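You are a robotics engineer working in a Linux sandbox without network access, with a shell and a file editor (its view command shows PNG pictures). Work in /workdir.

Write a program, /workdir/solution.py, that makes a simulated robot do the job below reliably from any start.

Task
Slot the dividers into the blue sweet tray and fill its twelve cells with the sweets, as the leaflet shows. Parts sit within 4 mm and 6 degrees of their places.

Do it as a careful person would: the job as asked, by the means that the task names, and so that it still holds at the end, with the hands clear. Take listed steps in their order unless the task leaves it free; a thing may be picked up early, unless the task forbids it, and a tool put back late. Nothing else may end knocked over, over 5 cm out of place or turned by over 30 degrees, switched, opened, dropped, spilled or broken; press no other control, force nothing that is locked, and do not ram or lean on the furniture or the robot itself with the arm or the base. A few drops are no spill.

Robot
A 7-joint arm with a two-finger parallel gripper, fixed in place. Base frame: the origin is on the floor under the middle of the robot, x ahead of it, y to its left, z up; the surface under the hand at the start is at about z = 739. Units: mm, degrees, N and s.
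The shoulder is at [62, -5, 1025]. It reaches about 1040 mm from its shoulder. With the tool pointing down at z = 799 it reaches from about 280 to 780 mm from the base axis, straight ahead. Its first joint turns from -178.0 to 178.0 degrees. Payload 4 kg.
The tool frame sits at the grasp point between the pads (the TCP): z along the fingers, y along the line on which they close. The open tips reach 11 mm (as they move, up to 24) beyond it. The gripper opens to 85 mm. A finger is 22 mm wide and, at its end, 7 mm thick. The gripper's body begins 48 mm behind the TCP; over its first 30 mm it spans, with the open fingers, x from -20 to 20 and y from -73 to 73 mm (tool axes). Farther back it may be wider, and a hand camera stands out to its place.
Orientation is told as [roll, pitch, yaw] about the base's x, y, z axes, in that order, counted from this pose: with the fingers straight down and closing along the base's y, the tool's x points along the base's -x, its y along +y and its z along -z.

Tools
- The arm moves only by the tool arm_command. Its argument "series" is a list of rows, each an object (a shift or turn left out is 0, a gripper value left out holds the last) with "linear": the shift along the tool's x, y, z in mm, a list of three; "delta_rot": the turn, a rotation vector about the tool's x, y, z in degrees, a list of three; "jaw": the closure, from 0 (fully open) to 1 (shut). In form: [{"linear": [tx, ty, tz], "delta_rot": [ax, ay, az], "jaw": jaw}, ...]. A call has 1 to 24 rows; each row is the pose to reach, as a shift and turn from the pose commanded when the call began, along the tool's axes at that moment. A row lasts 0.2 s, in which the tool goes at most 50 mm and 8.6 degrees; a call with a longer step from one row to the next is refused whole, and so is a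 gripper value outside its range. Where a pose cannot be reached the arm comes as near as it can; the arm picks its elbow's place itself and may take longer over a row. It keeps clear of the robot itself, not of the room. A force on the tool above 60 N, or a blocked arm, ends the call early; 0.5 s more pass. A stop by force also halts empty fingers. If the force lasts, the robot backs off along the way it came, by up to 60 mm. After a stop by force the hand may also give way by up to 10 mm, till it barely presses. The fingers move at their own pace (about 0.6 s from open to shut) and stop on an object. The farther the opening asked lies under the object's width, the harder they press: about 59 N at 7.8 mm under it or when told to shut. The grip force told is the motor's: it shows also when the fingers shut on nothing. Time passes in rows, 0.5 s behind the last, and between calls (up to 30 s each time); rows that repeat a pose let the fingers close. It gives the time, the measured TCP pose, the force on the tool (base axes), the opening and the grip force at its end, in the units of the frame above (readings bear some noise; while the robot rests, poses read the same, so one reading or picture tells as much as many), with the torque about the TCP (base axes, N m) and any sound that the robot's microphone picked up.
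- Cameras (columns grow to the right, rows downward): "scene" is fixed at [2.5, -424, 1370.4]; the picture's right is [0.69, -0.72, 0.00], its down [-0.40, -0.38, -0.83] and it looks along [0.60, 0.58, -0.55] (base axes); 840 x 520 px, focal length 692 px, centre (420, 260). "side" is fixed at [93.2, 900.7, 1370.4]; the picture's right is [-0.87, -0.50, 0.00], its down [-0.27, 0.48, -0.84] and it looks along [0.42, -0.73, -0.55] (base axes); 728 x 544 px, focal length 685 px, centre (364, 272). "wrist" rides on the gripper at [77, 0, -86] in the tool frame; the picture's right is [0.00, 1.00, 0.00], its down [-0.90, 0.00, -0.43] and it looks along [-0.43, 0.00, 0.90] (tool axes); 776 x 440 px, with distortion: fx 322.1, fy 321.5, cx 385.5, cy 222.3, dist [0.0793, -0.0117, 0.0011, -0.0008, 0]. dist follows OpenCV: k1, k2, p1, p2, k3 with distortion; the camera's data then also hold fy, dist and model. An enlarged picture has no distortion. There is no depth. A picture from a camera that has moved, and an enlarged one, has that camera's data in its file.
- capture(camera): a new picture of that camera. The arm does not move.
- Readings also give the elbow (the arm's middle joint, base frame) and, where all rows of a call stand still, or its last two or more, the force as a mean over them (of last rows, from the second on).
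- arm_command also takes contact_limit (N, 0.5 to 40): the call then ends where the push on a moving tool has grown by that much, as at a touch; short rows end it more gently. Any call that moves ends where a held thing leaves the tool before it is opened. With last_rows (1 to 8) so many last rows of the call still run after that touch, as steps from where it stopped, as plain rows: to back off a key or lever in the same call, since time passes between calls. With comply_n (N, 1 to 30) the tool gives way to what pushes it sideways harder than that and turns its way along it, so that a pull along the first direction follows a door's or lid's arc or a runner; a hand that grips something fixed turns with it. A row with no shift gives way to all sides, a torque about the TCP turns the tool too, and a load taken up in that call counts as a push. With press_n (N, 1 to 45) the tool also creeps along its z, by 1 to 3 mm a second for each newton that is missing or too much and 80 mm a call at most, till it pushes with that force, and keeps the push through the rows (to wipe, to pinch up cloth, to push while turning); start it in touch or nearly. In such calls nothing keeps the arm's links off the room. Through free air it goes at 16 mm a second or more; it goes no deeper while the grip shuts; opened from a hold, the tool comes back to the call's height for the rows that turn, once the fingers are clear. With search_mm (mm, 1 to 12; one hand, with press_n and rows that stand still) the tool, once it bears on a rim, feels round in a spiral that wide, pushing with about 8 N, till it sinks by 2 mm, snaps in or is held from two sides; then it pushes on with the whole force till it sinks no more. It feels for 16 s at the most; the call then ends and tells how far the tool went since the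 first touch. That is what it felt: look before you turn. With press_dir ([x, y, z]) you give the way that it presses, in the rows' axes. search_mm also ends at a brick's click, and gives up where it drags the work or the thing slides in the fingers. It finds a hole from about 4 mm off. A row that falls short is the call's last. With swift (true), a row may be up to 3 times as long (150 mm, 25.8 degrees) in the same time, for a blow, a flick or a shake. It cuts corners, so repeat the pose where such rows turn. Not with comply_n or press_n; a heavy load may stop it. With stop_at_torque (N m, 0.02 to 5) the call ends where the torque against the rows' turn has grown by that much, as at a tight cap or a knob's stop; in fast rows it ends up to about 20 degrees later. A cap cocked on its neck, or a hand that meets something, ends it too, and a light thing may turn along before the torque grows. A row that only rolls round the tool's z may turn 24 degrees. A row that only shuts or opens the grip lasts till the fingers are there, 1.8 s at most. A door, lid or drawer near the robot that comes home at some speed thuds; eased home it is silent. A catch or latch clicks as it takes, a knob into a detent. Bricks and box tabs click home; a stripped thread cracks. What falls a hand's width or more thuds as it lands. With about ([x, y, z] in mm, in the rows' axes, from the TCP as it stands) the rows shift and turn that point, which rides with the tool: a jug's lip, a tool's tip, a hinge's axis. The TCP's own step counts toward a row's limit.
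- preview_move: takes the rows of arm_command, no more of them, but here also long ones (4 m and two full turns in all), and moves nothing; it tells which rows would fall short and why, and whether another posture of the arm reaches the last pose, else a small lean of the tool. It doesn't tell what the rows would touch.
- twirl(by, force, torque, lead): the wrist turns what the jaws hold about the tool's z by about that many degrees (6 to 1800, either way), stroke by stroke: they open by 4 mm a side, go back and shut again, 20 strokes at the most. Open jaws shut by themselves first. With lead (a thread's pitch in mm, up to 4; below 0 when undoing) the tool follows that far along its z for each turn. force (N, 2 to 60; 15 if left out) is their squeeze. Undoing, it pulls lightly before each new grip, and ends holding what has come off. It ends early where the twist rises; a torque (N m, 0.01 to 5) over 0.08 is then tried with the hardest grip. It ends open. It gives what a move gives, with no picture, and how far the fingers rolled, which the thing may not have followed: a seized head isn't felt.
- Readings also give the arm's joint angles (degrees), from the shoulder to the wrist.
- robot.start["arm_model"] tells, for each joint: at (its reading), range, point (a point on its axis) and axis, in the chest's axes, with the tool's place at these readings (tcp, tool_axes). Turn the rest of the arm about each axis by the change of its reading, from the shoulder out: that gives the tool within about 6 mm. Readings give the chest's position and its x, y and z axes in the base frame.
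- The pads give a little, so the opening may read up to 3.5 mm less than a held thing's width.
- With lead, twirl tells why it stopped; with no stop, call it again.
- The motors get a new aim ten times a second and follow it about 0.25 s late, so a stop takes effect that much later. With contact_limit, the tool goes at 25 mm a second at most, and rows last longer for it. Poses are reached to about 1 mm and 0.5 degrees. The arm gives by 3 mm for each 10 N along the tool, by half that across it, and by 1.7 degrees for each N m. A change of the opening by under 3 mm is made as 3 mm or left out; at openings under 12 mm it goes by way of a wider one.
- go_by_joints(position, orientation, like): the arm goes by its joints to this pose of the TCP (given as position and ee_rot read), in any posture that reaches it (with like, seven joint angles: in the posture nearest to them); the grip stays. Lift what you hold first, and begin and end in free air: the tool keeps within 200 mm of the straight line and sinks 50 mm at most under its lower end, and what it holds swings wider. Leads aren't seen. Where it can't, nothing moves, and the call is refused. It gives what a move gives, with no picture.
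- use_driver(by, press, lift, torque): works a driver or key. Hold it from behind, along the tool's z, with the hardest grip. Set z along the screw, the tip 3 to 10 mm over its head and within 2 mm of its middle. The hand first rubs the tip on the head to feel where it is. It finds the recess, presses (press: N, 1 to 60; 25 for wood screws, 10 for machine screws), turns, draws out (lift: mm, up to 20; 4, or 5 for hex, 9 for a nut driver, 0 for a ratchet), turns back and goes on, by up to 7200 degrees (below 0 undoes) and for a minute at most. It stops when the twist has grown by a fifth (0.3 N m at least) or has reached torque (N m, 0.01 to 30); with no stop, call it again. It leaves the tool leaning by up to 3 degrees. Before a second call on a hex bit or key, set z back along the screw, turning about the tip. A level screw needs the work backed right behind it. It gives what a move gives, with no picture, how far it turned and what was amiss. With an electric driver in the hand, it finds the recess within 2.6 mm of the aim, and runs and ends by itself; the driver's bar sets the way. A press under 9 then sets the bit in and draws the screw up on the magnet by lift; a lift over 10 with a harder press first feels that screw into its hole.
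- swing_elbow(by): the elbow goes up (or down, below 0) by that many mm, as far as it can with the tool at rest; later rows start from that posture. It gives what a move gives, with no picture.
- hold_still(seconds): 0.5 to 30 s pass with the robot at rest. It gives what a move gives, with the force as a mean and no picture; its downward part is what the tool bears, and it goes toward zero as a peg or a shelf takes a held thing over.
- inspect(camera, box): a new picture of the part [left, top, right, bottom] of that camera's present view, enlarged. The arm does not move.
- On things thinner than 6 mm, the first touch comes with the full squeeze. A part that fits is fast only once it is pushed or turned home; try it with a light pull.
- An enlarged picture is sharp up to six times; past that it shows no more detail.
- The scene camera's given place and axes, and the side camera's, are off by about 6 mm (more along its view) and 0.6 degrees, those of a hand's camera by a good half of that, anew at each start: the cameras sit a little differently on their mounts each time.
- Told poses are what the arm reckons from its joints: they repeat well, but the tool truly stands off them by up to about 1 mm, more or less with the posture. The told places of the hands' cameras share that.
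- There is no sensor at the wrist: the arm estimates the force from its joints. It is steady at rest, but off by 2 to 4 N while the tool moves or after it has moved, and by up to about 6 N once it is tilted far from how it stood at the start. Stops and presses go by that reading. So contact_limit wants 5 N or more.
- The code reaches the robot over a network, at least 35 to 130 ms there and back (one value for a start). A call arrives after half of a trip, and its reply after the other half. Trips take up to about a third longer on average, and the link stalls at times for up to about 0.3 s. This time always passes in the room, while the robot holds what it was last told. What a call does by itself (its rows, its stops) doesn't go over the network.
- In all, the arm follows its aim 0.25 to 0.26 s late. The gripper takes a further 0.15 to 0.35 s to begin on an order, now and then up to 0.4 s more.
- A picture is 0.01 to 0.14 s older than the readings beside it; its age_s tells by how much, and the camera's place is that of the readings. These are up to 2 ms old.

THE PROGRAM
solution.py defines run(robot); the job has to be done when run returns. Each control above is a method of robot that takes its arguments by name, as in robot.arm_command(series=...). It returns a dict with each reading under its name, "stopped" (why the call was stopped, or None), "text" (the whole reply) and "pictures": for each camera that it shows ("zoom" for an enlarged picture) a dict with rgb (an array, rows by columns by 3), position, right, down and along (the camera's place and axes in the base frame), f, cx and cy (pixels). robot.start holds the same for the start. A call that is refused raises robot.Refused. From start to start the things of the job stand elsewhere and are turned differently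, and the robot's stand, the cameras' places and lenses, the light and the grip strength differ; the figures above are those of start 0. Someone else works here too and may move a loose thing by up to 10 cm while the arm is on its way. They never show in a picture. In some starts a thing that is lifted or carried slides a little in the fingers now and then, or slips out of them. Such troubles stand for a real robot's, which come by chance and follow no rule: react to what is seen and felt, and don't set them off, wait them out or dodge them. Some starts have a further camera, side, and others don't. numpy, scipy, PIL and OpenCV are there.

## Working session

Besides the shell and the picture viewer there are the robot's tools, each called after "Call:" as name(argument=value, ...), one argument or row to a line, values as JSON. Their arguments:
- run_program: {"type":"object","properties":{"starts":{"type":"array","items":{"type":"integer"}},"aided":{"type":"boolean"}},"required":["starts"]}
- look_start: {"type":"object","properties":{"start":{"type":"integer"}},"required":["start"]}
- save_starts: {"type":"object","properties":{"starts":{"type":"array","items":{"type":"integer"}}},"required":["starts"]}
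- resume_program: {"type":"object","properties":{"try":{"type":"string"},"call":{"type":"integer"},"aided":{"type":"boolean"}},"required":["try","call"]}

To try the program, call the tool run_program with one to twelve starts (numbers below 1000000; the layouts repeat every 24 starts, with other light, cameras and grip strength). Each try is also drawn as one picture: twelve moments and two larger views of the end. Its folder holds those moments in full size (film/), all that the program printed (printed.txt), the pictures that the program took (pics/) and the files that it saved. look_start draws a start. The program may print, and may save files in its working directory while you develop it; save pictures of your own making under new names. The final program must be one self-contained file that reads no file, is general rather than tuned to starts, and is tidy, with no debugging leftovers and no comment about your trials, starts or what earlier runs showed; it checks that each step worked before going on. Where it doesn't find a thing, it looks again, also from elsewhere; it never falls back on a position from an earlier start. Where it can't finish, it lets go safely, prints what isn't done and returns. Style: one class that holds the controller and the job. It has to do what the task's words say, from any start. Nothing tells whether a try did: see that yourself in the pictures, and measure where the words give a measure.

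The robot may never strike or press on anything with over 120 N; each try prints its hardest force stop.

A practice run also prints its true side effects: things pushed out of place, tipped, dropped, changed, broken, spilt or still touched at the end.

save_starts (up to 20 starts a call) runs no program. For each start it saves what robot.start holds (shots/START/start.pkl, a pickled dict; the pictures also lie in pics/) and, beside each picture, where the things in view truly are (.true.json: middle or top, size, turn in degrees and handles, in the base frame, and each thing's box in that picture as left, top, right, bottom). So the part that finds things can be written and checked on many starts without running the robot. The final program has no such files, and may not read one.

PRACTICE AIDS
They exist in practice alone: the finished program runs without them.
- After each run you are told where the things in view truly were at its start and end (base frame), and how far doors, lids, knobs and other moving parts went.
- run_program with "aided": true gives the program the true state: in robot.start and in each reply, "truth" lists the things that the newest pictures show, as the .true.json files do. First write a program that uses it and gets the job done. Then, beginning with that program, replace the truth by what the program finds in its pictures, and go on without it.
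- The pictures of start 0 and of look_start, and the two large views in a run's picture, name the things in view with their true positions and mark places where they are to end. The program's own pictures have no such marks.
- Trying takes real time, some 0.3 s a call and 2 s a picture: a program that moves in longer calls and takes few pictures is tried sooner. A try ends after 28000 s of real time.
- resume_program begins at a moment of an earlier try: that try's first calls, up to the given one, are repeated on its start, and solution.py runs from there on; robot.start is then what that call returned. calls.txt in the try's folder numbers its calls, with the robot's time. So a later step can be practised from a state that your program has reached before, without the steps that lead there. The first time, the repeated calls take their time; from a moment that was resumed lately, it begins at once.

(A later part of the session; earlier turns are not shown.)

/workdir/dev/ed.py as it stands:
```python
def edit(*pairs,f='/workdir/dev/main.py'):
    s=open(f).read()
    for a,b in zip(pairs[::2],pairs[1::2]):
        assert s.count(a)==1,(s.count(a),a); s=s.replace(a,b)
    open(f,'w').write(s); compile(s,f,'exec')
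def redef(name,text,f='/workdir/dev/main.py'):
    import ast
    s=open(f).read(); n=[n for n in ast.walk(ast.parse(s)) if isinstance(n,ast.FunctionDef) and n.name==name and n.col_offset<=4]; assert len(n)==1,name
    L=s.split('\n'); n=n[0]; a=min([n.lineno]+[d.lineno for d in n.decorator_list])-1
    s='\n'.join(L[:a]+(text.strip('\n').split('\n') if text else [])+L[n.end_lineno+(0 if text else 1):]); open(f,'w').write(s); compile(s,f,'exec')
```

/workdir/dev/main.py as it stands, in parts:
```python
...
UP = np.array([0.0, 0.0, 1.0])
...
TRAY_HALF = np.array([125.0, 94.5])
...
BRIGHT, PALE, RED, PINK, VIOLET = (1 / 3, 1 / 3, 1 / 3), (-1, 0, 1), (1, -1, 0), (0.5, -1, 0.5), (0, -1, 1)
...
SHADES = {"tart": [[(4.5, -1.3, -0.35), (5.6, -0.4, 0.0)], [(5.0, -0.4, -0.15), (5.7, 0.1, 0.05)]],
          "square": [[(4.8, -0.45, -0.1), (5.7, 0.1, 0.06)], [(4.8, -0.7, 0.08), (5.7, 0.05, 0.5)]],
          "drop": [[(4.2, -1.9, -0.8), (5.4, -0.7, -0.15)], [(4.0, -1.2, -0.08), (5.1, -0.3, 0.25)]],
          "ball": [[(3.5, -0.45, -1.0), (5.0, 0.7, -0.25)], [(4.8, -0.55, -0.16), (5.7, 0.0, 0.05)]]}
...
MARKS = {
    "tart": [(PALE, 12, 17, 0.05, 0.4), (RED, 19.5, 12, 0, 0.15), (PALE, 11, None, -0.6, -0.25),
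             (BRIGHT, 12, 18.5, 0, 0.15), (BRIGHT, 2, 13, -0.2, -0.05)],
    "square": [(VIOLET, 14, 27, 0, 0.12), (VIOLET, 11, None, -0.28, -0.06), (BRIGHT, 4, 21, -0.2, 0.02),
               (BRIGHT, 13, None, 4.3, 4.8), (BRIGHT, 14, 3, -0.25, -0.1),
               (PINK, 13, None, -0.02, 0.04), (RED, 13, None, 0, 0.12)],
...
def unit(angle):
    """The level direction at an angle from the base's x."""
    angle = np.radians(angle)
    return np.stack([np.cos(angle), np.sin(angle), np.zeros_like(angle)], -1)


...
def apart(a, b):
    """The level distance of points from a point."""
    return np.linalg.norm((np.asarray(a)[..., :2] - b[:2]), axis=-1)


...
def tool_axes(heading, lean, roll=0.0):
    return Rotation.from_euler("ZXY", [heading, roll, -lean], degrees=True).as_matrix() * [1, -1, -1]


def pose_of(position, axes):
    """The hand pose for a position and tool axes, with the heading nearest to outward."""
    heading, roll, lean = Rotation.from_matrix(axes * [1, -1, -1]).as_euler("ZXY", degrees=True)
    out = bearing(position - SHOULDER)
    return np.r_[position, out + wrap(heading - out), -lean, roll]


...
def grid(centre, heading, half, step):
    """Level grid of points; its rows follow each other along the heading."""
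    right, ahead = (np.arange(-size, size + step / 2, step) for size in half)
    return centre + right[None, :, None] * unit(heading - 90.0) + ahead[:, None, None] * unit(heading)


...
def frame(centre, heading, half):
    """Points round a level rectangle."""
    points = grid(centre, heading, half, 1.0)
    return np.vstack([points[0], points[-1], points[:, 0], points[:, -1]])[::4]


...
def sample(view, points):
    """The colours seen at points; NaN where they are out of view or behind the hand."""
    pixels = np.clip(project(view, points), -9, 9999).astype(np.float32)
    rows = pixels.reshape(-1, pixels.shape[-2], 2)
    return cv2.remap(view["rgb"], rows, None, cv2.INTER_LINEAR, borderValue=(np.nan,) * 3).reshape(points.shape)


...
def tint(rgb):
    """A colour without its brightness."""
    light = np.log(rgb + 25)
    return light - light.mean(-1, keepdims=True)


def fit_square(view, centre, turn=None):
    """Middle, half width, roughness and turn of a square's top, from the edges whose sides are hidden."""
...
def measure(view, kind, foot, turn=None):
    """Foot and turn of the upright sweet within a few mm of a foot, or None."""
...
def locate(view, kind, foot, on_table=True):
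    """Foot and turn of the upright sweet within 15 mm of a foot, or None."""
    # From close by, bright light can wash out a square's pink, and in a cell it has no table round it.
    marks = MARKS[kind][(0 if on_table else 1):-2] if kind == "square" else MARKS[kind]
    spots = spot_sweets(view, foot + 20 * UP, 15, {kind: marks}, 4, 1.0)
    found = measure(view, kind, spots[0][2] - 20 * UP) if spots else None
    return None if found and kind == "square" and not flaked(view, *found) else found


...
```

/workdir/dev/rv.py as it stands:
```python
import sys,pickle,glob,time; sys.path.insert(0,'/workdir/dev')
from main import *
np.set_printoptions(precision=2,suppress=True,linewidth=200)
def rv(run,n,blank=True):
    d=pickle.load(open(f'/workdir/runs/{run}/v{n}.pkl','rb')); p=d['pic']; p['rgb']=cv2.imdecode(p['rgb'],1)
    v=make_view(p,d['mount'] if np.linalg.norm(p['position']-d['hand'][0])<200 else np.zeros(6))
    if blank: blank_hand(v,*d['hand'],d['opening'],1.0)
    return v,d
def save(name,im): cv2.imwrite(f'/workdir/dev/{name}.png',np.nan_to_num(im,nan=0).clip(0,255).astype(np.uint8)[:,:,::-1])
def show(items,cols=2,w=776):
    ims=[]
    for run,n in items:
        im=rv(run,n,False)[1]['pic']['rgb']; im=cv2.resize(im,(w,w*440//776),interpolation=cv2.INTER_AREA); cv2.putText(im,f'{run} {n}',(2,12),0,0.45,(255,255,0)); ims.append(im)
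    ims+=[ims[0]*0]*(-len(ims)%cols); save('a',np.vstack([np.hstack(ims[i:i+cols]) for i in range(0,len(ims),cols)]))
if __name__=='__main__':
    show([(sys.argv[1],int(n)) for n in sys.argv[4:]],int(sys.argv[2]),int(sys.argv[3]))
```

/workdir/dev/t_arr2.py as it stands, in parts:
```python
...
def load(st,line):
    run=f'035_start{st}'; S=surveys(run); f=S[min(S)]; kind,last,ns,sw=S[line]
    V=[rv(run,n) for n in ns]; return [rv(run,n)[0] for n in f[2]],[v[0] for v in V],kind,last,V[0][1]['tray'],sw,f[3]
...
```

```bash
cd /workdir/dev; export OMP_NUM_THREADS=1; cat > t_pk11.py <<'E'
from rv import *
import main
rows=pickle.load(open('/workdir/data/pk4.pkl','rb')); ims=[]
ls=main.least_squares
def spy(f,x,**k):
    r=ls(f,x,**k); print(r.x, f(np.zeros(4)).round(1)); return r
main.least_squares=spy
for run,n,tilt,foot,t in rows:
    if (run,n) not in {('039_start245',393)}: continue
    v,D=rv(run,n); tr=D['tray']; f=np.r_[foot[:2],tr[2]+3.5]
    print(foot,fit_square(v,f+[1,1,26])); 
    ims.append(sample(v,grid(f+26*UP,t['yaw'],(30,30),.15)))
save('a',np.hstack(ims))
E
python3 t_pk11.py
```

```text
[-0.83  1.33 -0.01  0.25] [ 0.4  0.4  0.4  0.4  0.4  0.4  0.4  0.4  0.4  0.4  0.4  0.4  0.4  0.4  0.4  0.4  0.4  0.4  0.6  0.6  0.8  0.8  0.8  0.8  0.8  1.   1.   1.   1.   1.   1.  -1.8 -1.8 -1.8 -1.8 -1.8 -1.8 -1.8 -1.8
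 -1.8 -1.8  1.2  1.2 -1.8 -1.8 -1.8 -1.8 -1.8 -1.8 -1.8 -1.  -1.  -1.  -1.  -1.  -1.  -1.  -1.  -1.  -1.  -1.  -1.  -1.  -1.  -1.  -1.  -1.  -1.  -1.  -1.  -1.  -0.8 -0.8 -1.  -1.   0.   0.   0.
  0. ]
[-0.01  0.19  0.58  0.23] [-0.4 -0.4 -0.4 -0.4 -0.4 -0.4 -0.4 -0.4 -0.4 -0.4 -0.4 -0.4 -0.4 -0.4 -0.2 -0.2 -0.2 -0.2 -0.  -0.   0.2  0.2  0.2  0.2  0.2 -0.4 -0.4 -0.4 -0.4 -0.4 -0.4 -0.4 -0.4 -0.4 -0.4 -0.4 -0.4 -0.4 -0.4
 -0.4 -0.6 -0.6 -0.6 -0.4 -0.4 -0.4 -0.4 -0.4 -0.4 -0.4 -0.4 -0.4 -0.4 -0.4 -0.2 -0.2 -0.2 -0.2 -0.2 -0.2 -0.2 -0.2 -0.2 -0.2 -0.2 -0.2 -0.2 -0.2 -0.2 -0.2 -0.2 -0.2 -0.2 -0.2 -0.2  0.   0.   0.
  0. ]
[664. 215. 742.] (array([664.16, 217.52, 767.58]), np.float64(17.329358154655928), np.float64(0.0719112103018496), np.float64(4.563846174203036))
[ 0.1  -1.68  0.7   0.01] [-1.8 -1.8 -1.8 -1.8 -1.8 -1.8 -1.8 -1.8 -1.8 -1.8 -1.8 -1.8 -1.6 -1.6 -1.6 -1.6 -1.6 -1.6 -1.6 -1.6 -1.6 -1.6 -1.6 -1.6  0.   0.   0.   0. ]
[0. 0. 0. 0.] [-0. -0. -0. -0. -0. -0. -0. -0. -0. -0. -0. -0. -0. -0. -0. -0. -0. -0. -0. -0. -0.  0.  0.  0.  0.]
[728. 160. 742.] (array([729.1 , 159.32, 767.58]), np.float64(17.1), np.float64(3.552713678800501e-15), np.float64(4.6971468356339585))
```

View /workdir/dev/a.png

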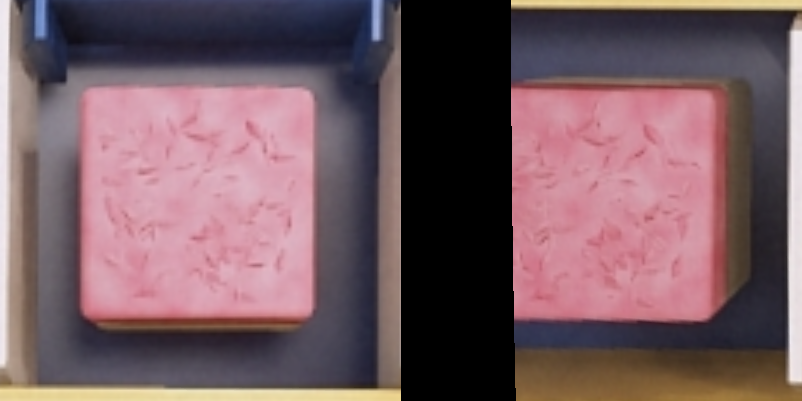

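```bash
cd /workdir/dev; export OMP_NUM_THREADS=1; cat > t_pk12.py <<'E'
from rv import *
v,D=rv('039_start245',393); c=np.array([665,216,D['tray'][2]+29.5]); print(v['eye']-c)
own=np.median(tint(np.nan_to_num(sample(v, grid(c, 0.0, (8, 8), 2.0)))), (0, 1))
for h in (94.,):
    o=np.arange(-5,5,.5); rgb=sample(v,(c+(17.1+o)[:,None]*unit(h))[None])[0]
    print(np.c_[o,rgb,np.linalg.norm(tint(rgb)-own,axis=1)],own)
E
python3 t_pk12.py
```

```text
[ -2.03 -30.9  175.34]
[[ -5.   214.53 146.86 164.11   0.05]
 [ -4.5  220.45 154.74 172.48   0.03]
 [ -4.   220.23 155.62 173.     0.03]
 [ -3.5  218.48 153.91 171.91   0.03]
 [ -3.   218.04 153.05 172.2    0.03]
 [ -2.5  221.08 156.17 174.25   0.03]
 [ -2.   218.82 154.36 170.29   0.03]
 [ -1.5  213.77 151.73 166.96   0.03]
 [ -1.   181.57 133.54 145.16   0.01]
 [ -0.5  151.5  123.9  131.96   0.07]
 [  0.   144.   128.   137.     0.13]
 [  0.5  136.25 124.82 134.09   0.15]
 [  1.   129.91 119.79 129.33   0.16]
 [  1.5  113.5  104.59 116.5    0.17]
 [  2.    88.3   80.97  96.88   0.19]
 [  2.5   66.2   60.77  79.66   0.23]
 [  3.    49.73  45.48  65.95   0.27]
 [  3.5   43.72  39.03  59.28   0.27]
 [  4.    40.16  35.16  53.19   0.26]
 [  4.5   37.56  32.95  48.82   0.25]] [ 0.15 -0.12 -0.03]
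```

```bash
cd /workdir/dev; export OMP_NUM_THREADS=1; python3 - <<'E'
from ed import *
edit('''    # From close by, bright light can wash out a square's pink, and in a cell it has no table round it.
    marks = MARKS[kind][(0 if on_table else 1):-2] if kind == "square" else MARKS[kind]''','''    # From close by, bright light can wash out a square's red, and in a cell it has no table round it.
    marks = MARKS[kind][(0 if on_table else 1):-1] if kind == "square" else MARKS[kind]''')
E
cat > t_pk13.py <<'E'
from rv import *
import main
rows=pickle.load(open('/workdir/data/pk4.pkl','rb')); E=[]; rng=np.random.default_rng(0)
def mk(k):
    def tint(rgb):
        light=np.log(rgb+25); return light-(1-k)*light.mean(-1,keepdims=True)
    return tint
for run,n,tilt,foot,t in rows:
    v,D=rv(run,n); tr=D['tray']; c=(foot-tr[:3])@np.array([unit(tr[3]-90),unit(tr[3])]).T; it=(np.abs(c)<TRAY_HALF).all()
    if foot[2]-tr[2]>10 or tilt>10 or apart(foot,v['eye'])>70: continue
    f=np.r_[foot[:2],tr[2]+3.5*it]; m=locate(v,'square',f,not it)
    if not m: print('none',run,n); continue
    for j in range(2):
        e=[it]; d=np.r_[rng.uniform(-3,3,2),0]
        for k in (0,0.2,0.35):
            main.tint=mk(k); m=measure(v,'square',f+d); e+=[apart(m[0],foot) if m else np.nan]
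        E.append(e)
    main.tint=mk(0)
E=np.array(E,float)
for it in (0,1): print(np.nanpercentile(E[E[:,0]==it][:,1:],[50,90,98,99,100],axis=0),np.isnan(E[E[:,0]==it]).sum(0))
E
python3 t_pk13.py
```

```text
none 037_start233 862
none 041_start414 646
[[0.64 0.64 0.64]
 [1.19 1.19 1.19]
 [1.54 1.54 1.54]
 [1.61 1.61 1.61]
 [1.89 1.89 1.89]] [0 0 0 0]
[[0.77 0.75 0.75]
 [1.35 1.29 1.29]
 [2.41 2.06 2.06]
 [2.68 2.32 2.32]
 [5.93 2.8  2.8 ]] [0 0 0 0]
```

```bash
cd /workdir/dev; export OMP_NUM_THREADS=1; cat > t_pk14.py <<'E'
from rv import *
import main,re
def mk(k):
    def tint(rgb):
        light=np.log(rgb+25); return light-(1-k)*light.mean(-1,keepdims=True)
    return tint
E=[]
for d in sorted(glob.glob('/workdir/runs/04[01]_start*')):
    run=d.split('/')[-1]
    for f in glob.glob(d+'/v*.pkl'):
        D=pickle.load(open(f,'rb'))
        if D['load'] is None or not 30<D['opening']<36: continue
        v,D=rv(run,int(re.search(r'v(\d+).pkl',f).group(1)))
        foot=D['hand'][0]+D['hand'][1]@D['load']; h=pose_of(*D['hand'])[3]
        ts=[t for t in D['truth'] or [] if 'square' in t['name'] and apart(np.array(t['centre']),foot)<8]
        e=[]
        for k in (0,0.25):
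            main.tint=mk(k); m=measure(v,'square',foot,h); e+=[apart(m[0],np.array(ts[0]['centre']) if ts else foot) if m else np.nan]
        E.append(e)
E=np.array(E); print(len(E),np.nanpercentile(E,[50,90,98,100],axis=0),np.isnan(E).sum(0))
E
python3 t_pk14.py; python3 - <<'E'
from ed import *
redef('tint','''
def tint(rgb):
    """A colour with most of its brightness taken out."""
    light = np.log(rgb + 25)
    return light - 0.75 * light.mean(-1, keepdims=True)
''')
E
cat fb.py; cat t_fb.py
```

```text
327 [[0.49 0.48]
 [2.27 2.2 ]
 [5.42 5.66]
 [7.15 7.16]] [2 5]
"""fb.py RUN start:line ... shows the 3 views and logged best fit of the find_body that ended at that line"""
from rv import *
from t_body import draw
import re
def groups(run,line):
    L=open(f'/workdir/runs/{run}/log.txt').read().split('\n')[:line]; i=max(k for k,l in enumerate(L) if '> find_body' in l); kind=L[i].split()[2]; G=[]; caps=[]
    for l in L[i:]:
        m=re.search(r'#(\d+) capture',l)
        if m: caps.append(int(m[1]))
        if '< fit_body' in l:
            if caps: G.append((caps[:3],[])); caps=[]
            G[-1][1].append([float(x) for x in re.findall(r'-?\d+\.?\d*(?:e-?\d+)?',l)])
    return kind,G
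if __name__=='__main__':
    ims=[]
    for a in sys.argv[2:]:
        st,line=a.split(':'); run=f'{sys.argv[1]}_start{st}'; kind,G=groups(run,int(line)); caps,F=max(G,key=lambda g:max(g[1])[0]) if max(G[-1][1])[0]>0.55 else G[0]; f=max(F)
        R=Rotation.from_rotvec(f[6:9]) if len(f)>8 else Rotation.from_euler('ZY',[f[5],f[4]],degrees=True)
        ims+=[draw(rv(run,n)[0],kind,np.array(f[1:4]),R,f'{a} {kind[:2]} {f[0]:.2f}' if n==caps[0] else f'R{f[4]:.0f} z{f[3]-rv(run,n)[1]["tray"][2]:.0f}',48,130) for n in caps[:2]]
    ims+=[ims[0]*0]*(-len(ims)%10); save('a',np.vstack([np.hstack(ims[i:i+10]) for i in range(0,len(ims),10)]))
from fb import *
from multiprocessing import Pool
def one(a):
    st,line=a.split(':'); run=f'{sys.argv[1]}_start{st}'; kind,G=groups(run,int(line)); caps,F=max(G,key=lambda g:max(g[1])[0]) if max(G[-1][1])[0]>0.55 else G[0]; f=max(F)
    V=[rv(run,n)[0] for n in caps]; z=rv(run,caps[0])[1]['tray'][2]
    S=[fit_body(V,kind,np.r_[f[1]+9,f[2]-9,z],[],q) for q in range(3)]; s,m,R=max(S,key=lambda f:f[0])
    return f"{a} {kind[:2]} {[round(float(x[0]),2) for x in S]} R{np.degrees(np.arccos(R.apply(UP)[2])):.0f} z{m[2]-z:.0f}"
print(' | '.join(Pool(2).map(one,sys.argv[2:])))
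```

```bash
cd /workdir/dev; export OMP_NUM_THREADS=1; A=$(for s in 418 420 423; do awk -v s=$s '/> find_body/{k=$3} /< find_body/{if(k=="square")printf "%s:%d ",s,NR}' ../runs/041_start$s/log.txt; done); echo $A; python3 t_fb.py 041 $A; python3 - <<'E'
from ed import *
redef('off_colour','''
def off_colour(kind, rgb):
    """How unlike a sweet's case, and its topping, these colours are, from 0 to 1. Burnt-out pink looks white."""
    shade, burnt = np.log(rgb + 25) @ np.float32([BRIGHT, PALE, PINK]).T, rgb[..., :1] > 250
    excesses = [np.abs(shade - np.clip(shade, np.where(burnt, np.minimum(least, 0), least), most))
                for least, most in SHADES[kind]]
    return [np.nan_to_num(np.minimum(excess @ (3, 5, 10), 1)) for excess in excesses]
''')
E
python3 t_fb.py 041 $A
```

```text
418:650 418:690 418:766 418:937 418:966 418:1000 418:1029 418:1059 418:1088 420:698 420:887 423:876 423:1072 423:1103 423:1141 423:1180 423:1218 423:1258 423:1322 423:1398multiprocessing.pool.RemoteTraceback: 
"""
Traceback (most recent call last):
  File "/workdir/dev/t_fb.py", line 4, in one
    st,line=a.split(':'); run=f'{sys.argv[1]}_start{st}'; kind,G=groups(run,int(line)); caps,F=max(G,key=lambda g:max(g[1])[0]) if max(G[-1][1])[0]>0.55 else G[0]; f=max(F)
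                                                                                                                                       ~^^^^
IndexError: list index out of range
"""

The above exception was the direct cause of the following exception:

Traceback (most recent call last):
  File "/workdir/dev/t_fb.py", line 8, in <module>
    print(' | '.join(Pool(2).map(one,sys.argv[2:])))
                     ~~~~~~~~~~~^^^^^^^^^^^^^^^^^^
IndexError: list index out of range
multiprocessing.pool.RemoteTraceback: 
"""
Traceback (most recent call last):
  File "/workdir/dev/t_fb.py", line 4, in one
    st,line=a.split(':'); run=f'{sys.argv[1]}_start{st}'; kind,G=groups(run,int(line)); caps,F=max(G,key=lambda g:max(g[1])[0]) if max(G[-1][1])[0]>0.55 else G[0]; f=max(F)
                                                                                                                                       ~^^^^
IndexError: list index out of range
"""

The above exception was the direct cause of the following exception:

Traceback (most recent call last):
  File "/workdir/dev/t_fb.py", line 8, in <module>
    print(' | '.join(Pool(2).map(one,sys.argv[2:])))
                     ~~~~~~~~~~~^^^^^^^^^^^^^^^^^^
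IndexError: list index out of range
```

```bash
cd /workdir/dev; export OMP_NUM_THREADS=1; A=$(for s in 418 420 423; do awk -v s=$s '/> find_body/{k=$3;a=NR} /< find_body/{if(k=="square"&&NR>a+3)printf "%s:%d ",s,NR}' ../runs/041_start$s/log.txt; done); echo $A; python3 t_fb.py 041 $A; python3 fb.py 041 $A
```

```text
418:650 418:690 418:937 418:966 418:1000 418:1029 418:1059 418:1088 423:1072 423:1103 423:1141 423:1180 423:1218 423:1258
418:650 sq [0.67, 0.68, 0.68] R88 z22 | 418:690 sq [0.56, 0.57, 0.57] R0 z22 | 418:937 sq [0.56, 0.56, 0.57] R1 z23 | 418:966 sq [0.66, 0.66, 0.65] R0 z29 | 418:1000 sq [0.64, 0.64, 0.64] R0 z28 | 418:1029 sq [0.65, 0.65, 0.65] R0 z28 | 418:1059 sq [0.64, 0.64, 0.64] R0 z28 | 418:1088 sq [0.64, 0.64, 0.64] R0 z18 | 423:1072 sq [0.79, 0.79, 0.79] R90 z18 | 423:1103 sq [0.79, 0.79, 0.79] R0 z14 | 423:1141 sq [0.6, 0.61, 0.61] R89 z33 | 423:1180 sq [0.66, 0.66, 0.66] R0 z29 | 423:1218 sq [0.61, 0.61, 0.61] R90 z33 | 423:1258 sq [0.57, 0.56, 0.57] R0 z23
```

View /workdir/dev/a.png

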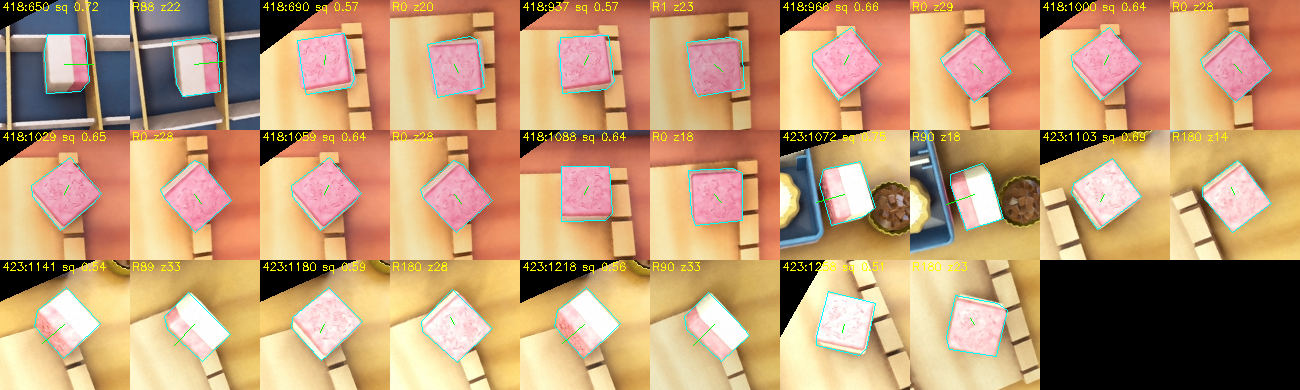

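```bash
cd /workdir/dev; export OMP_NUM_THREADS=1; grep -n "QUIET" dbg.py | head -3; for s in 417 420; do grep -n "take_sweet\|plan_grasp" ../runs/041_start$s/log.txt | grep -B3 "< take_sweet False" | cut -c1-220; done
```

```text
66:QUIET='known_feet handicaps without_ghosts as_expected vacant missing look_into undone work in_rack off_centre plan_face_grasp sight_divider standing_edges look_round surroundings plan_edge_grasp tries_at follow_load cell_empty hand hand_pose move arrived grip rise view_of look look_closer look_from in_tray tray_coordinates over_tray obstacles span run travel cell_pose plan_placing place_of note_sweet squeezing look_down carry_to release'.split()
70:        if callable(f) and not isinstance(f,staticmethod) and not n.startswith('_') and n not in QUIET: setattr(TrayFiller,n,trace(f,n))
729:  < take_sweet True
761:  > take_sweet {square [427.4 521.  744. ] 15.3} (-1.5 0)
762:   < plan_grasp [424.1 520.1 788.3  15.3  10.    0. ] room 28.1 turn -39.7
776:  < take_sweet False
--
1050:  < take_sweet True
1129:  > take_sweet {drop [532.7 453.3 744. ] 0} (-0.5 -1)
1130:   < plan_grasp [535.2 450.8 777.9 135.   10.    0. ] room 0.685 turn 91.5
1133:  < take_sweet False
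--
1279:  < take_sweet True
1311:  > take_sweet {ball [460.9  10.9 744. ] 0} (0.5 0)
1312:   < plan_grasp [460.9  10.9 776.8  -0.    0.    0. ] room 48.4 turn -1.56
1317:  < take_sweet False
1200:  < take_sweet True
1282:  > take_sweet {ball [622.3 251.5 748.3] 0} (-0.5 0)
1283:   < plan_grasp [618.7 251.5 782.1   0.   10.    0. ] room 5.58 turn -24.2
1286:  < take_sweet False
1373:  > take_sweet {ball [ 410.2 -157.4  748.3] 0} (-0.5 0)
1374:   < plan_grasp [ 410.2 -157.4  781.1  -30.     0.     0. ] room 44.8 turn -5.8
1379:  < take_sweet False
1456:  > take_sweet {ball [622.2 251.7 748.3] 0} (-0.5 0)
1457:   < plan_grasp [618.6 251.7 782.1   0.   10.    0. ] room 5.13 turn -24.3
1460:  < take_sweet False
```

```bash
cd /workdir/dev; export OMP_NUM_THREADS=1; ./L 041 417 1124 1135 200; ./L 041 417 1306 1319 200; ./L 041 420 1277 1288 200;  ./L 041 420 1368 1381 200; ./L 041 420 1452 1462 200
```

```text
 > choose_sweet drop (-0.5 -1)
 #535 arm 11 [495.5 419.5 845.8] F [-0.4 2.1 0.2] op 85.1 0 j [30 43 -22 86 25 38 -19] 
 #536 cap
 < measure ([532.7 453.3 744.] 0) off [0.1 0.3 0.]
 < choose_sweet {drop [532.7 453.3 744.] 0}
 > take_sweet {drop [532.7 453.3 744.] 0} (-0.5 -1)
 < plan_grasp [535.2 450.8 777.9 135. 10. 0.] room 0.685 turn 91.5
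 #537 arm 20 [534.9 450.8 807.8] F [-1.2 2.1 -0.1] op 51.3 0 j [23 68 -48 50 36 73 77] 
 #538 arm 7 [535.6 451.5 790.9] F [0.9 0.4 0.8] op 51.3 0 j [23 69 -48 50 36 72 77] STOP stopped in row 6: the force on the tool chang
 < take_sweet False
 #539 arm 1 [535.2 451.3 790.5] F [0.3 0.3 -0.6] op 63.1 0.1 j [23 69 -48 51 36 72 77] 
 #540 arm 4 [535.2 451. 813.3] F [0.8 1.5 -4.] op 63.1 0 j [23 68 -48 50 35 74 77] 
 > choose_sweet ball (0.5 0)
 #615 arm 15 [392.3 8.8 856.1] F [2.8 2.4 0.8] op 85.1 0 j [11 17 12 128 -8 29 9] 
 #616 cap
 < measure ([460.9 10.9 744.] 0) off [0.4 -0.5 0.]
 < choose_sweet {ball [460.9 10.9 744.] 0}
 > take_sweet {ball [460.9 10.9 744.] 0} (0.5 0)
 < plan_grasp [460.9 10.9 776.8 -0. 0. 0.] room 48.4 turn -1.56
 #617 arm 7 [460.9 10.8 806.5] F [0. 0.4 -0.3] op 49.0 0 j [9 32 11 114 -10 33 9] 
 #618 arm 8 [461.1 11. 776.5] F [1.2 0.6 1.3] op 49.0 0 j [8 36 9 115 -12 29 9] 
 #619 cap
 < measure None
 < take_sweet False
 #620 arm 1 [461.1 11. 776.6] F [1.2 0.7 1.4] op 62.3 0.2 j [8 36 9 115 -12 29 9] 
 #621 arm 5 [461.4 10.4 812.5] F [0. 1.9 -3.] op 62.3 0 j [9 32 11 113 -10 34 8] 
 > choose_sweet ball (-0.5 0)
 #589 arm 11 [573.9 230.5 850.3] F [0.6 -0.9 -1.1] op 85.3 0.1 j [24 36 0 95 0 32 1] 
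 #590 cap
 < measure ([622.3 251.5 748.3] 0) off [-0.1 -0.8 0.]
 < choose_sweet {ball [622.3 251.5 748.3] 0}
 > take_sweet {ball [622.3 251.5 748.3] 0} (-0.5 0)
 < plan_grasp [618.7 251.5 782.1 0. 10. 0.] room 5.58 turn -24.2
 #591 arm 9 [618.5 251.4 811.6] F [0. 0.2 -0.1] op 50.4 0.4 j [32 48 10 79 -5 44 -22] 
 #592 arm 8 [619.7 251.6 799.4] F [1.7 1.5 1.] op 50.0 0.2 j [32 49 10 79 -5 43 -22] STOP stopped in row 6: the force on the tool chang
 < take_sweet False
 #593 arm 1 [618.6 251.8 799.5] F [2.2 0.7 0.6] op 62.0 0 j [32 49 10 79 -5 43 -22] 
 #594 arm 3 [618.4 251.6 818.3] F [1.1 0.5 0.] op 62.0 0 j [32 47 10 78 -5 45 -22] 
 > choose_sweet ball (-0.5 0)
 #629 arm 14 [347.5 -128.5 860.8] F [0.9 1. -0.6] op 85.3 0.1 j [-2 16 26 131 -14 30 16] 
 #630 cap
 < measure ([410.2 -157.4 748.3] 0) off [0.4 -0.4 0.]
 < choose_sweet {ball [410.2 -157.4 748.3] 0}
 > take_sweet {ball [410.2 -157.4 748.3] 0} (-0.5 0)
 < plan_grasp [410.2 -157.4 781.1 -30. 0. 0.] room 44.8 turn -5.8
 #631 arm 7 [410.4 -157.4 811.2] F [-0.2 -0.5 -1.3] op 50.4 0.5 j [-7 32 23 117 -21 34 15] 
 #632 arm 8 [410.1 -157.2 781.2] F [0.7 0. 0.3] op 50.0 0.1 j [-9 35 20 118 -23 29 17] 
 #633 cap
 < measure None
 < take_sweet False
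 #634 arm 1 [410.1 -157.2 781.3] F [0.6 -0.1 0.1] op 62.4 0.1 j [-9 35 20 118 -23 29 17] 
 #635 arm 5 [410.4 -157.7 817.1] F [0.9 1.5 -0.8] op 62.4 0.1 j [-7 31 23 117 -20 35 14] 
 #665 arm 11 [575.1 230.8 850.3] F [1.3 0.5 -1.5] op 85.3 0.1 j [26 36 4 95 -5 32 4] 
 #666 cap
 < measure ([622.2 251.7 748.3] 0) off [-0.3 0.3 0.]
 < choose_sweet {ball [622.2 251.7 748.3] 0}
 > take_sweet {ball [622.2 251.7 748.3] 0} (-0.5 0)
 < plan_grasp [618.6 251.7 782.1 0. 10. 0.] room 5.13 turn -24.3
 #667 arm 9 [618.6 252.1 812.] F [0.8 1. -0.5] op 50.4 0 j [35 48 16 79 -11 44 -18] 
 #668 arm 8 [619.5 251.8 799.5] F [1.6 0.8 1.4] op 50.4 0.4 j [35 49 15 79 -11 43 -18] STOP stopped in row 6: the force on the tool chang
 < take_sweet False
 #669 arm 1 [619.4 251.8 799.4] F [1.8 0.9 0.1] op 62.0 0.1 j [35 49 15 79 -11 43 -18] 
 #670 arm 3 [618.8 251.4 818.] F [0.7 -0.1 -2.4] op 62.0 0.1 j [35 48 16 79 -10 45 -18] 
```

```bash
cd /workdir/dev; export OMP_NUM_THREADS=1; cat > t_x.py <<'E'
from rv import *
ims=[]
for run,n,pose in (('041_start420',590,[618.7,251.5,782.1,0,10,0]),('041_start417',536,[535.2,450.8,777.9,135.,10.,0.])):
    v,D=rv(run,n); pose=np.array(pose); tr=D['tray']; c=np.r_[pose[:2],tr[2]+30]
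    im=np.nan_to_num(sample(v,grid(c,0.,(80,80),.4))).astype(np.uint8).copy()
    px=lambda p:tuple(int(x) for x in ((200-(p[1]-c[1])/.4),(200+(p[0]-c[0])/.4)))
    for p in frame(tr[:3]+30*UP,tr[3],TRAY_HALF): cv2.circle(im,px(p),1,(255,0,0))
    for s in (-1,1):
        for x,y in product((-11,11),(25,32,39)): cv2.circle(im,px(pose[:3]+tool_axes(*pose[3:])@[x,s*y,20]),2,(255,255,255))
    ims.append(im); print([t for t in D['truth'] if apart(np.array(t['centre']),c)<70 or 'blue' in t['name']],tr)
save('a',np.hstack(ims))
E
python3 t_x.py
```

```text
[{'name': 'blue sweet tray', 'centre': [656.0, 106.0, 763.0], 'size': [250.0, 189.0, 30.0], 'yaw': -92.0, 'tilt': 0, 'foot_top_z': [748.0, 778.0]}, {'name': 'coconut tart', 'centre': [599.0, 199.0, 763.0], 'size': [44.0, 44.0, 22.0], 'yaw': -162.0, 'tilt': 0, 'foot_top_z': [752.0, 774.0]}, {'name': 'pink coconut square', 'centre': [659.0, 198.0, 766.0], 'size': [35.0, 35.0, 28.0], 'yaw': 87.0, 'tilt': 0, 'foot_top_z': [752.0, 780.0]}, {'name': 'tamarind ball', 'centre': [621.0, 252.0, 766.0], 'size': [40.0, 39.0, 30.0], 'yaw': -75.0, 'tilt': 9, 'foot_top_z': [747.0, 784.0]}] [656.68 106.24 748.35  -2.11]
[{'name': 'blue sweet tray', 'centre': [647.0, 322.0, 759.0], 'size': [250.0, 189.0, 30.0], 'yaw': -81.0, 'tilt': 0, 'foot_top_z': [744.0, 774.0]}, {'name': 'coconut drop', 'centre': [534.0, 453.0, 758.0], 'size': [42.0, 41.0, 28.0], 'yaw': -2.0, 'tilt': 0, 'foot_top_z': [744.0, 772.0]}, {'name': 'coconut tart', 'centre': [571.0, 402.0, 759.0], 'size': [44.0, 44.0, 22.0], 'yaw': 113.0, 'tilt': 0, 'foot_top_z': [748.0, 770.0]}, {'name': 'tamarind ball', 'centre': [568.0, 480.0, 759.0], 'size': [40.0, 39.0, 30.0], 'yaw': 110.0, 'tilt': 0, 'foot_top_z': [744.0, 774.0]}] [645.96 323.3  744.05   9.15]
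```

View /workdir/dev/a.png

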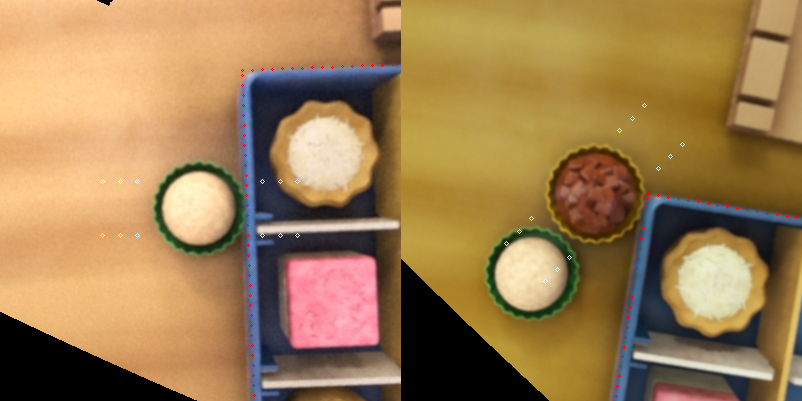

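```bash
cd /workdir/dev; grep -H "< plan_grasp" ../runs/0{34,37,39,40,41}_start*/log.txt | sed 's/.*runs\/\(.*\)\/log.*room \([-0-9.e]*\).*/\2 \1/' | sort -g | head -30 | tr '\n' ';'; echo; grep -H "< plan_grasp" ../runs/040_start*/log.txt | sed 's/.*runs\/\(.*\)\/log.*room \([-0-9.e]*\).*/\2 \1/' | sort -g | head -10 | tr '\n' ';'; sed -n 30,75p dbg.py
```

```text
0.187 041_start417;0.685 041_start417;1.88 037_start231;2.45 034_start215;2.83 034_start215;3.28 041_start415;3.95 037_start226;4.05 041_start414;4.89 040_start409;5.02 041_start415;5.05 041_start415;5.13 041_start420;5.19 037_start231;5.31 041_start418;5.58 041_start420;5.64 041_start415;6.06 041_start419;7.09 040_start405;7.14 041_start423;7.32 041_start423;7.37 041_start420;7.45 041_start416;7.81 041_start421;7.95 041_start414;8.03 041_start420;8.39 041_start416;8.43 037_start233;8.77 041_start412;8.81 040_start403;8.89 037_start226;
4.89 040_start409;7.09 040_start405;8.81 040_start403;10.6 040_start402;11.9 040_start404;12.1 040_start400;12.1 040_start404;12.2 040_start411;12.6 040_start403;13.0 040_start405;    def truth(s,r):
        T=r.get('truth'); j=s.job
        if not T: return
        p,R=j.hand(); s.T=T
        for t in T:
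            c=np.array(t['centre'])
            if 'tray' in t['name']: s.tray=t
            elif j.load is not None and np.linalg.norm(c-p)<42: say('   HELD',t['name'],(c-p)@R,'tilt',t['tilt'],'yaw',wrap(t['yaw']-j.pose[3],90))
KEEP=False; LEAF='fit_body misplacement plan_body_grasp pinch fit_plate pinch_divider let_go_of_divider measure well_placed plan_grasp holding fit_divider spot_rack'.split()
def trace(f,name):
    @functools.wraps(f)
    def g(*a,**k):
        name in LEAF or say('>',name,*[x for x in a if not isinstance(x,TrayFiller)]); depth[0]+=1
        hush[0]+=name=='spot_plate'
        try: r=f(*a,**k)
        finally: depth[0]-=1; hush[0]-=name=='spot_plate'
        j=a[0]; ex=[]
        if name in('track_tray','find_tray','calibrate'):
            ex=[j.tray]; t=j.robot.__dict__.get('tray')
            if t: ex+=['err',j.tray-np.r_[t['centre'][:2],t['foot_top_z'][0],t['yaw']+90]]
        if name=='holding': ex=['load',j.load]
        if name=='survey': ex=[len(j.sweets),[(s['kind'],j.tray_coordinates(s['foot'])[:2].astype(int)) for s in j.sweets],len(j.clutter)]; pickle.dump((j.clutter,j.sweets,j.tray),open('survey.pkl','wb'))
        if name=='plan_grasp': ex=['room',clearance(r,span(a[1],r)+10,j.obstacles(a[1])),'turn',r[3]-bearing(r[:3]-SHOULDER)]
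        if name=='misplacement': ex=[j.tray_coordinates(a[3])[:2]-CELL*np.array(a[2])]
        if name=='misplacement' and j.robot.__dict__.get('T'):
            t=j.robot.tray; A=np.array([unit(t['yaw']),unit(t['yaw']+90),UP]); c=np.array(t['centre'])
            e=[(A@(x['centre']-c)-[*CELL*np.array(a[2]),0],x['tilt'],wrap(x['yaw']-t['yaw'],90)) for x in j.robot.T if a[1] in x['name']]; ex+=[a[1],a[2],'TRUE',*[x for x in e if np.abs(x[0]).max()<35]]
        if name=='find_plate' and j.robot.__dict__.get('T'):
            t=min((t for t in j.robot.T if 'divider' in t['name']),key=lambda t:np.linalg.norm(t['centre']-r[:3])+abs(wrap(t['yaw']-r[3],180))); ex=['tray',j.tray_coordinates(r[:3]),'err',r[:3]-t['centre'],wrap(r[3]-t['yaw'],180),'tilt',t['tilt']]
        if name=='find_body' and r and j.robot.__dict__.get('T'):
            t=min((t for t in j.robot.T if a[1] in t['name']),key=lambda t:np.linalg.norm(t['centre']-r[0]),default=None); ex=['at',j.tray_coordinates(r[0])]+(['err',r[0]-t['centre'],'tilt',t['tilt']] if t and apart(t['centre'],r[0])<25 else [])
        if name=='measure' and r: ex=['off',(r[0]-a[2])]
        FULL[0]=name=='fit_body'
        if name!='fit_plate' or not hush[0]: say('<',name,r,*ex)
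        return r
    return g
QUIET='known_feet handicaps without_ghosts as_expected vacant missing look_into undone work in_rack off_centre plan_face_grasp sight_divider standing_edges look_round surroundings plan_edge_grasp tries_at follow_load cell_empty hand hand_pose move arrived grip rise view_of look look_closer look_from in_tray tray_coordinates over_tray obstacles span run travel cell_pose plan_placing place_of note_sweet squeezing look_down carry_to release'.split()
def go(robot,body=None,keep=False):
    global KEEP; KEEP=keep
    for n,f in list(vars(TrayFiller).items()):
        if callable(f) and not isinstance(f,staticmethod) and not n.startswith('_') and n not in QUIET: setattr(TrayFiller,n,trace(f,n))
    for n in ('fit_divider','spot_rack','measure','fit_plate','spot_plate','fit_body'): setattr(main,n,trace(getattr(main,n),n))
    spy=Spy(robot); job=spy.job=TrayFiller(spy); t0=time.time()
    try: body(job) if body else job.run()
    except Exception: say(traceback.format_exc()); print(traceback.format_exc()[-200:])
    print('real',round(time.time()-t0),'cpu',round(time.process_time()))
```

```bash
cd /workdir/dev; export OMP_NUM_THREADS=1; cat > t_x.py <<'E'
from rv import *
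import re
run='041_start422'; last=None
for n in sorted(int(re.search(r'v(\d+).pkl',f).group(1)) for f in glob.glob(f'../runs/{run}/v*.pkl')):
    D=pickle.load(open(f'../runs/{run}/v{n}.pkl','rb'))
    for t in D['truth'] or []:
        if 'pastry' in t['name'] and (last is None or np.abs(np.array(t['centre'])-last).max()>2): last=np.array(t['centre']); print(n,t,pose_of(*D['hand']))
print(D['tray'])
E
python3 t_x.py; grep -n "> find_body" ../runs/041_start422/log.txt | cut -c1-200 | head -12
```

```text
[633.15 396.74 730.17  16.28]
399:   > find_body tart ([697.8 257.2 745.2] [807.8 454.7 745.2] [310.3 152.2 745.2])
429:   > find_body tart ([740.1 136.1 730.2] [699.7 249.9 751.2])
625:   > find_body tart ([483.  274.7 745.2] [825.5 -22.8 745.2] [595.5 387.2 745.2])
681:   > find_body tart ([492.8 272.3 730.2] [483.7 269.5 743.5])
757:   > find_body tart ([318.4 157.4 745.2] [315.9 327.4 745.2] [310.9 199.9 745.2] [570.9 377.4 745.2])
855:   > find_body tart ([178.  612.2 745.2] [313.  327.2 745.2] [310.5 154.7 745.2] [493.  277.2 745.2])
949:   > find_body tart ([653.3 859.8 745.2] [600.8 384.8 745.2] [493.3 277.3 745.2])
1035:   > find_body tart ([293.2 317.2 745.2] [675.7 407.2 745.2] [650.7 859.7 745.2] [565.7 374.7 745.2])
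1131:   > find_body tart ([410.7 432.1 745.2] [348.2 162.1 745.2] [353.2 412.1 745.2] [ 563.2 -100.4  745.2])
1223:   > find_body tart ([350.8 169.8 745.2] [493.3 277.3 745.2])
1298:   > find_body tart ([810.8 447.2 745.2] [828.3 524.7 745.2] [770.8 557.2 745.2] [743.3 607.2 745.2])
1391:   > find_body tart ([365.7 732.3 745.2] [438.2 344.8 745.2] [345.7 822.3 745.2] [373.2 319.8 745.2])
```

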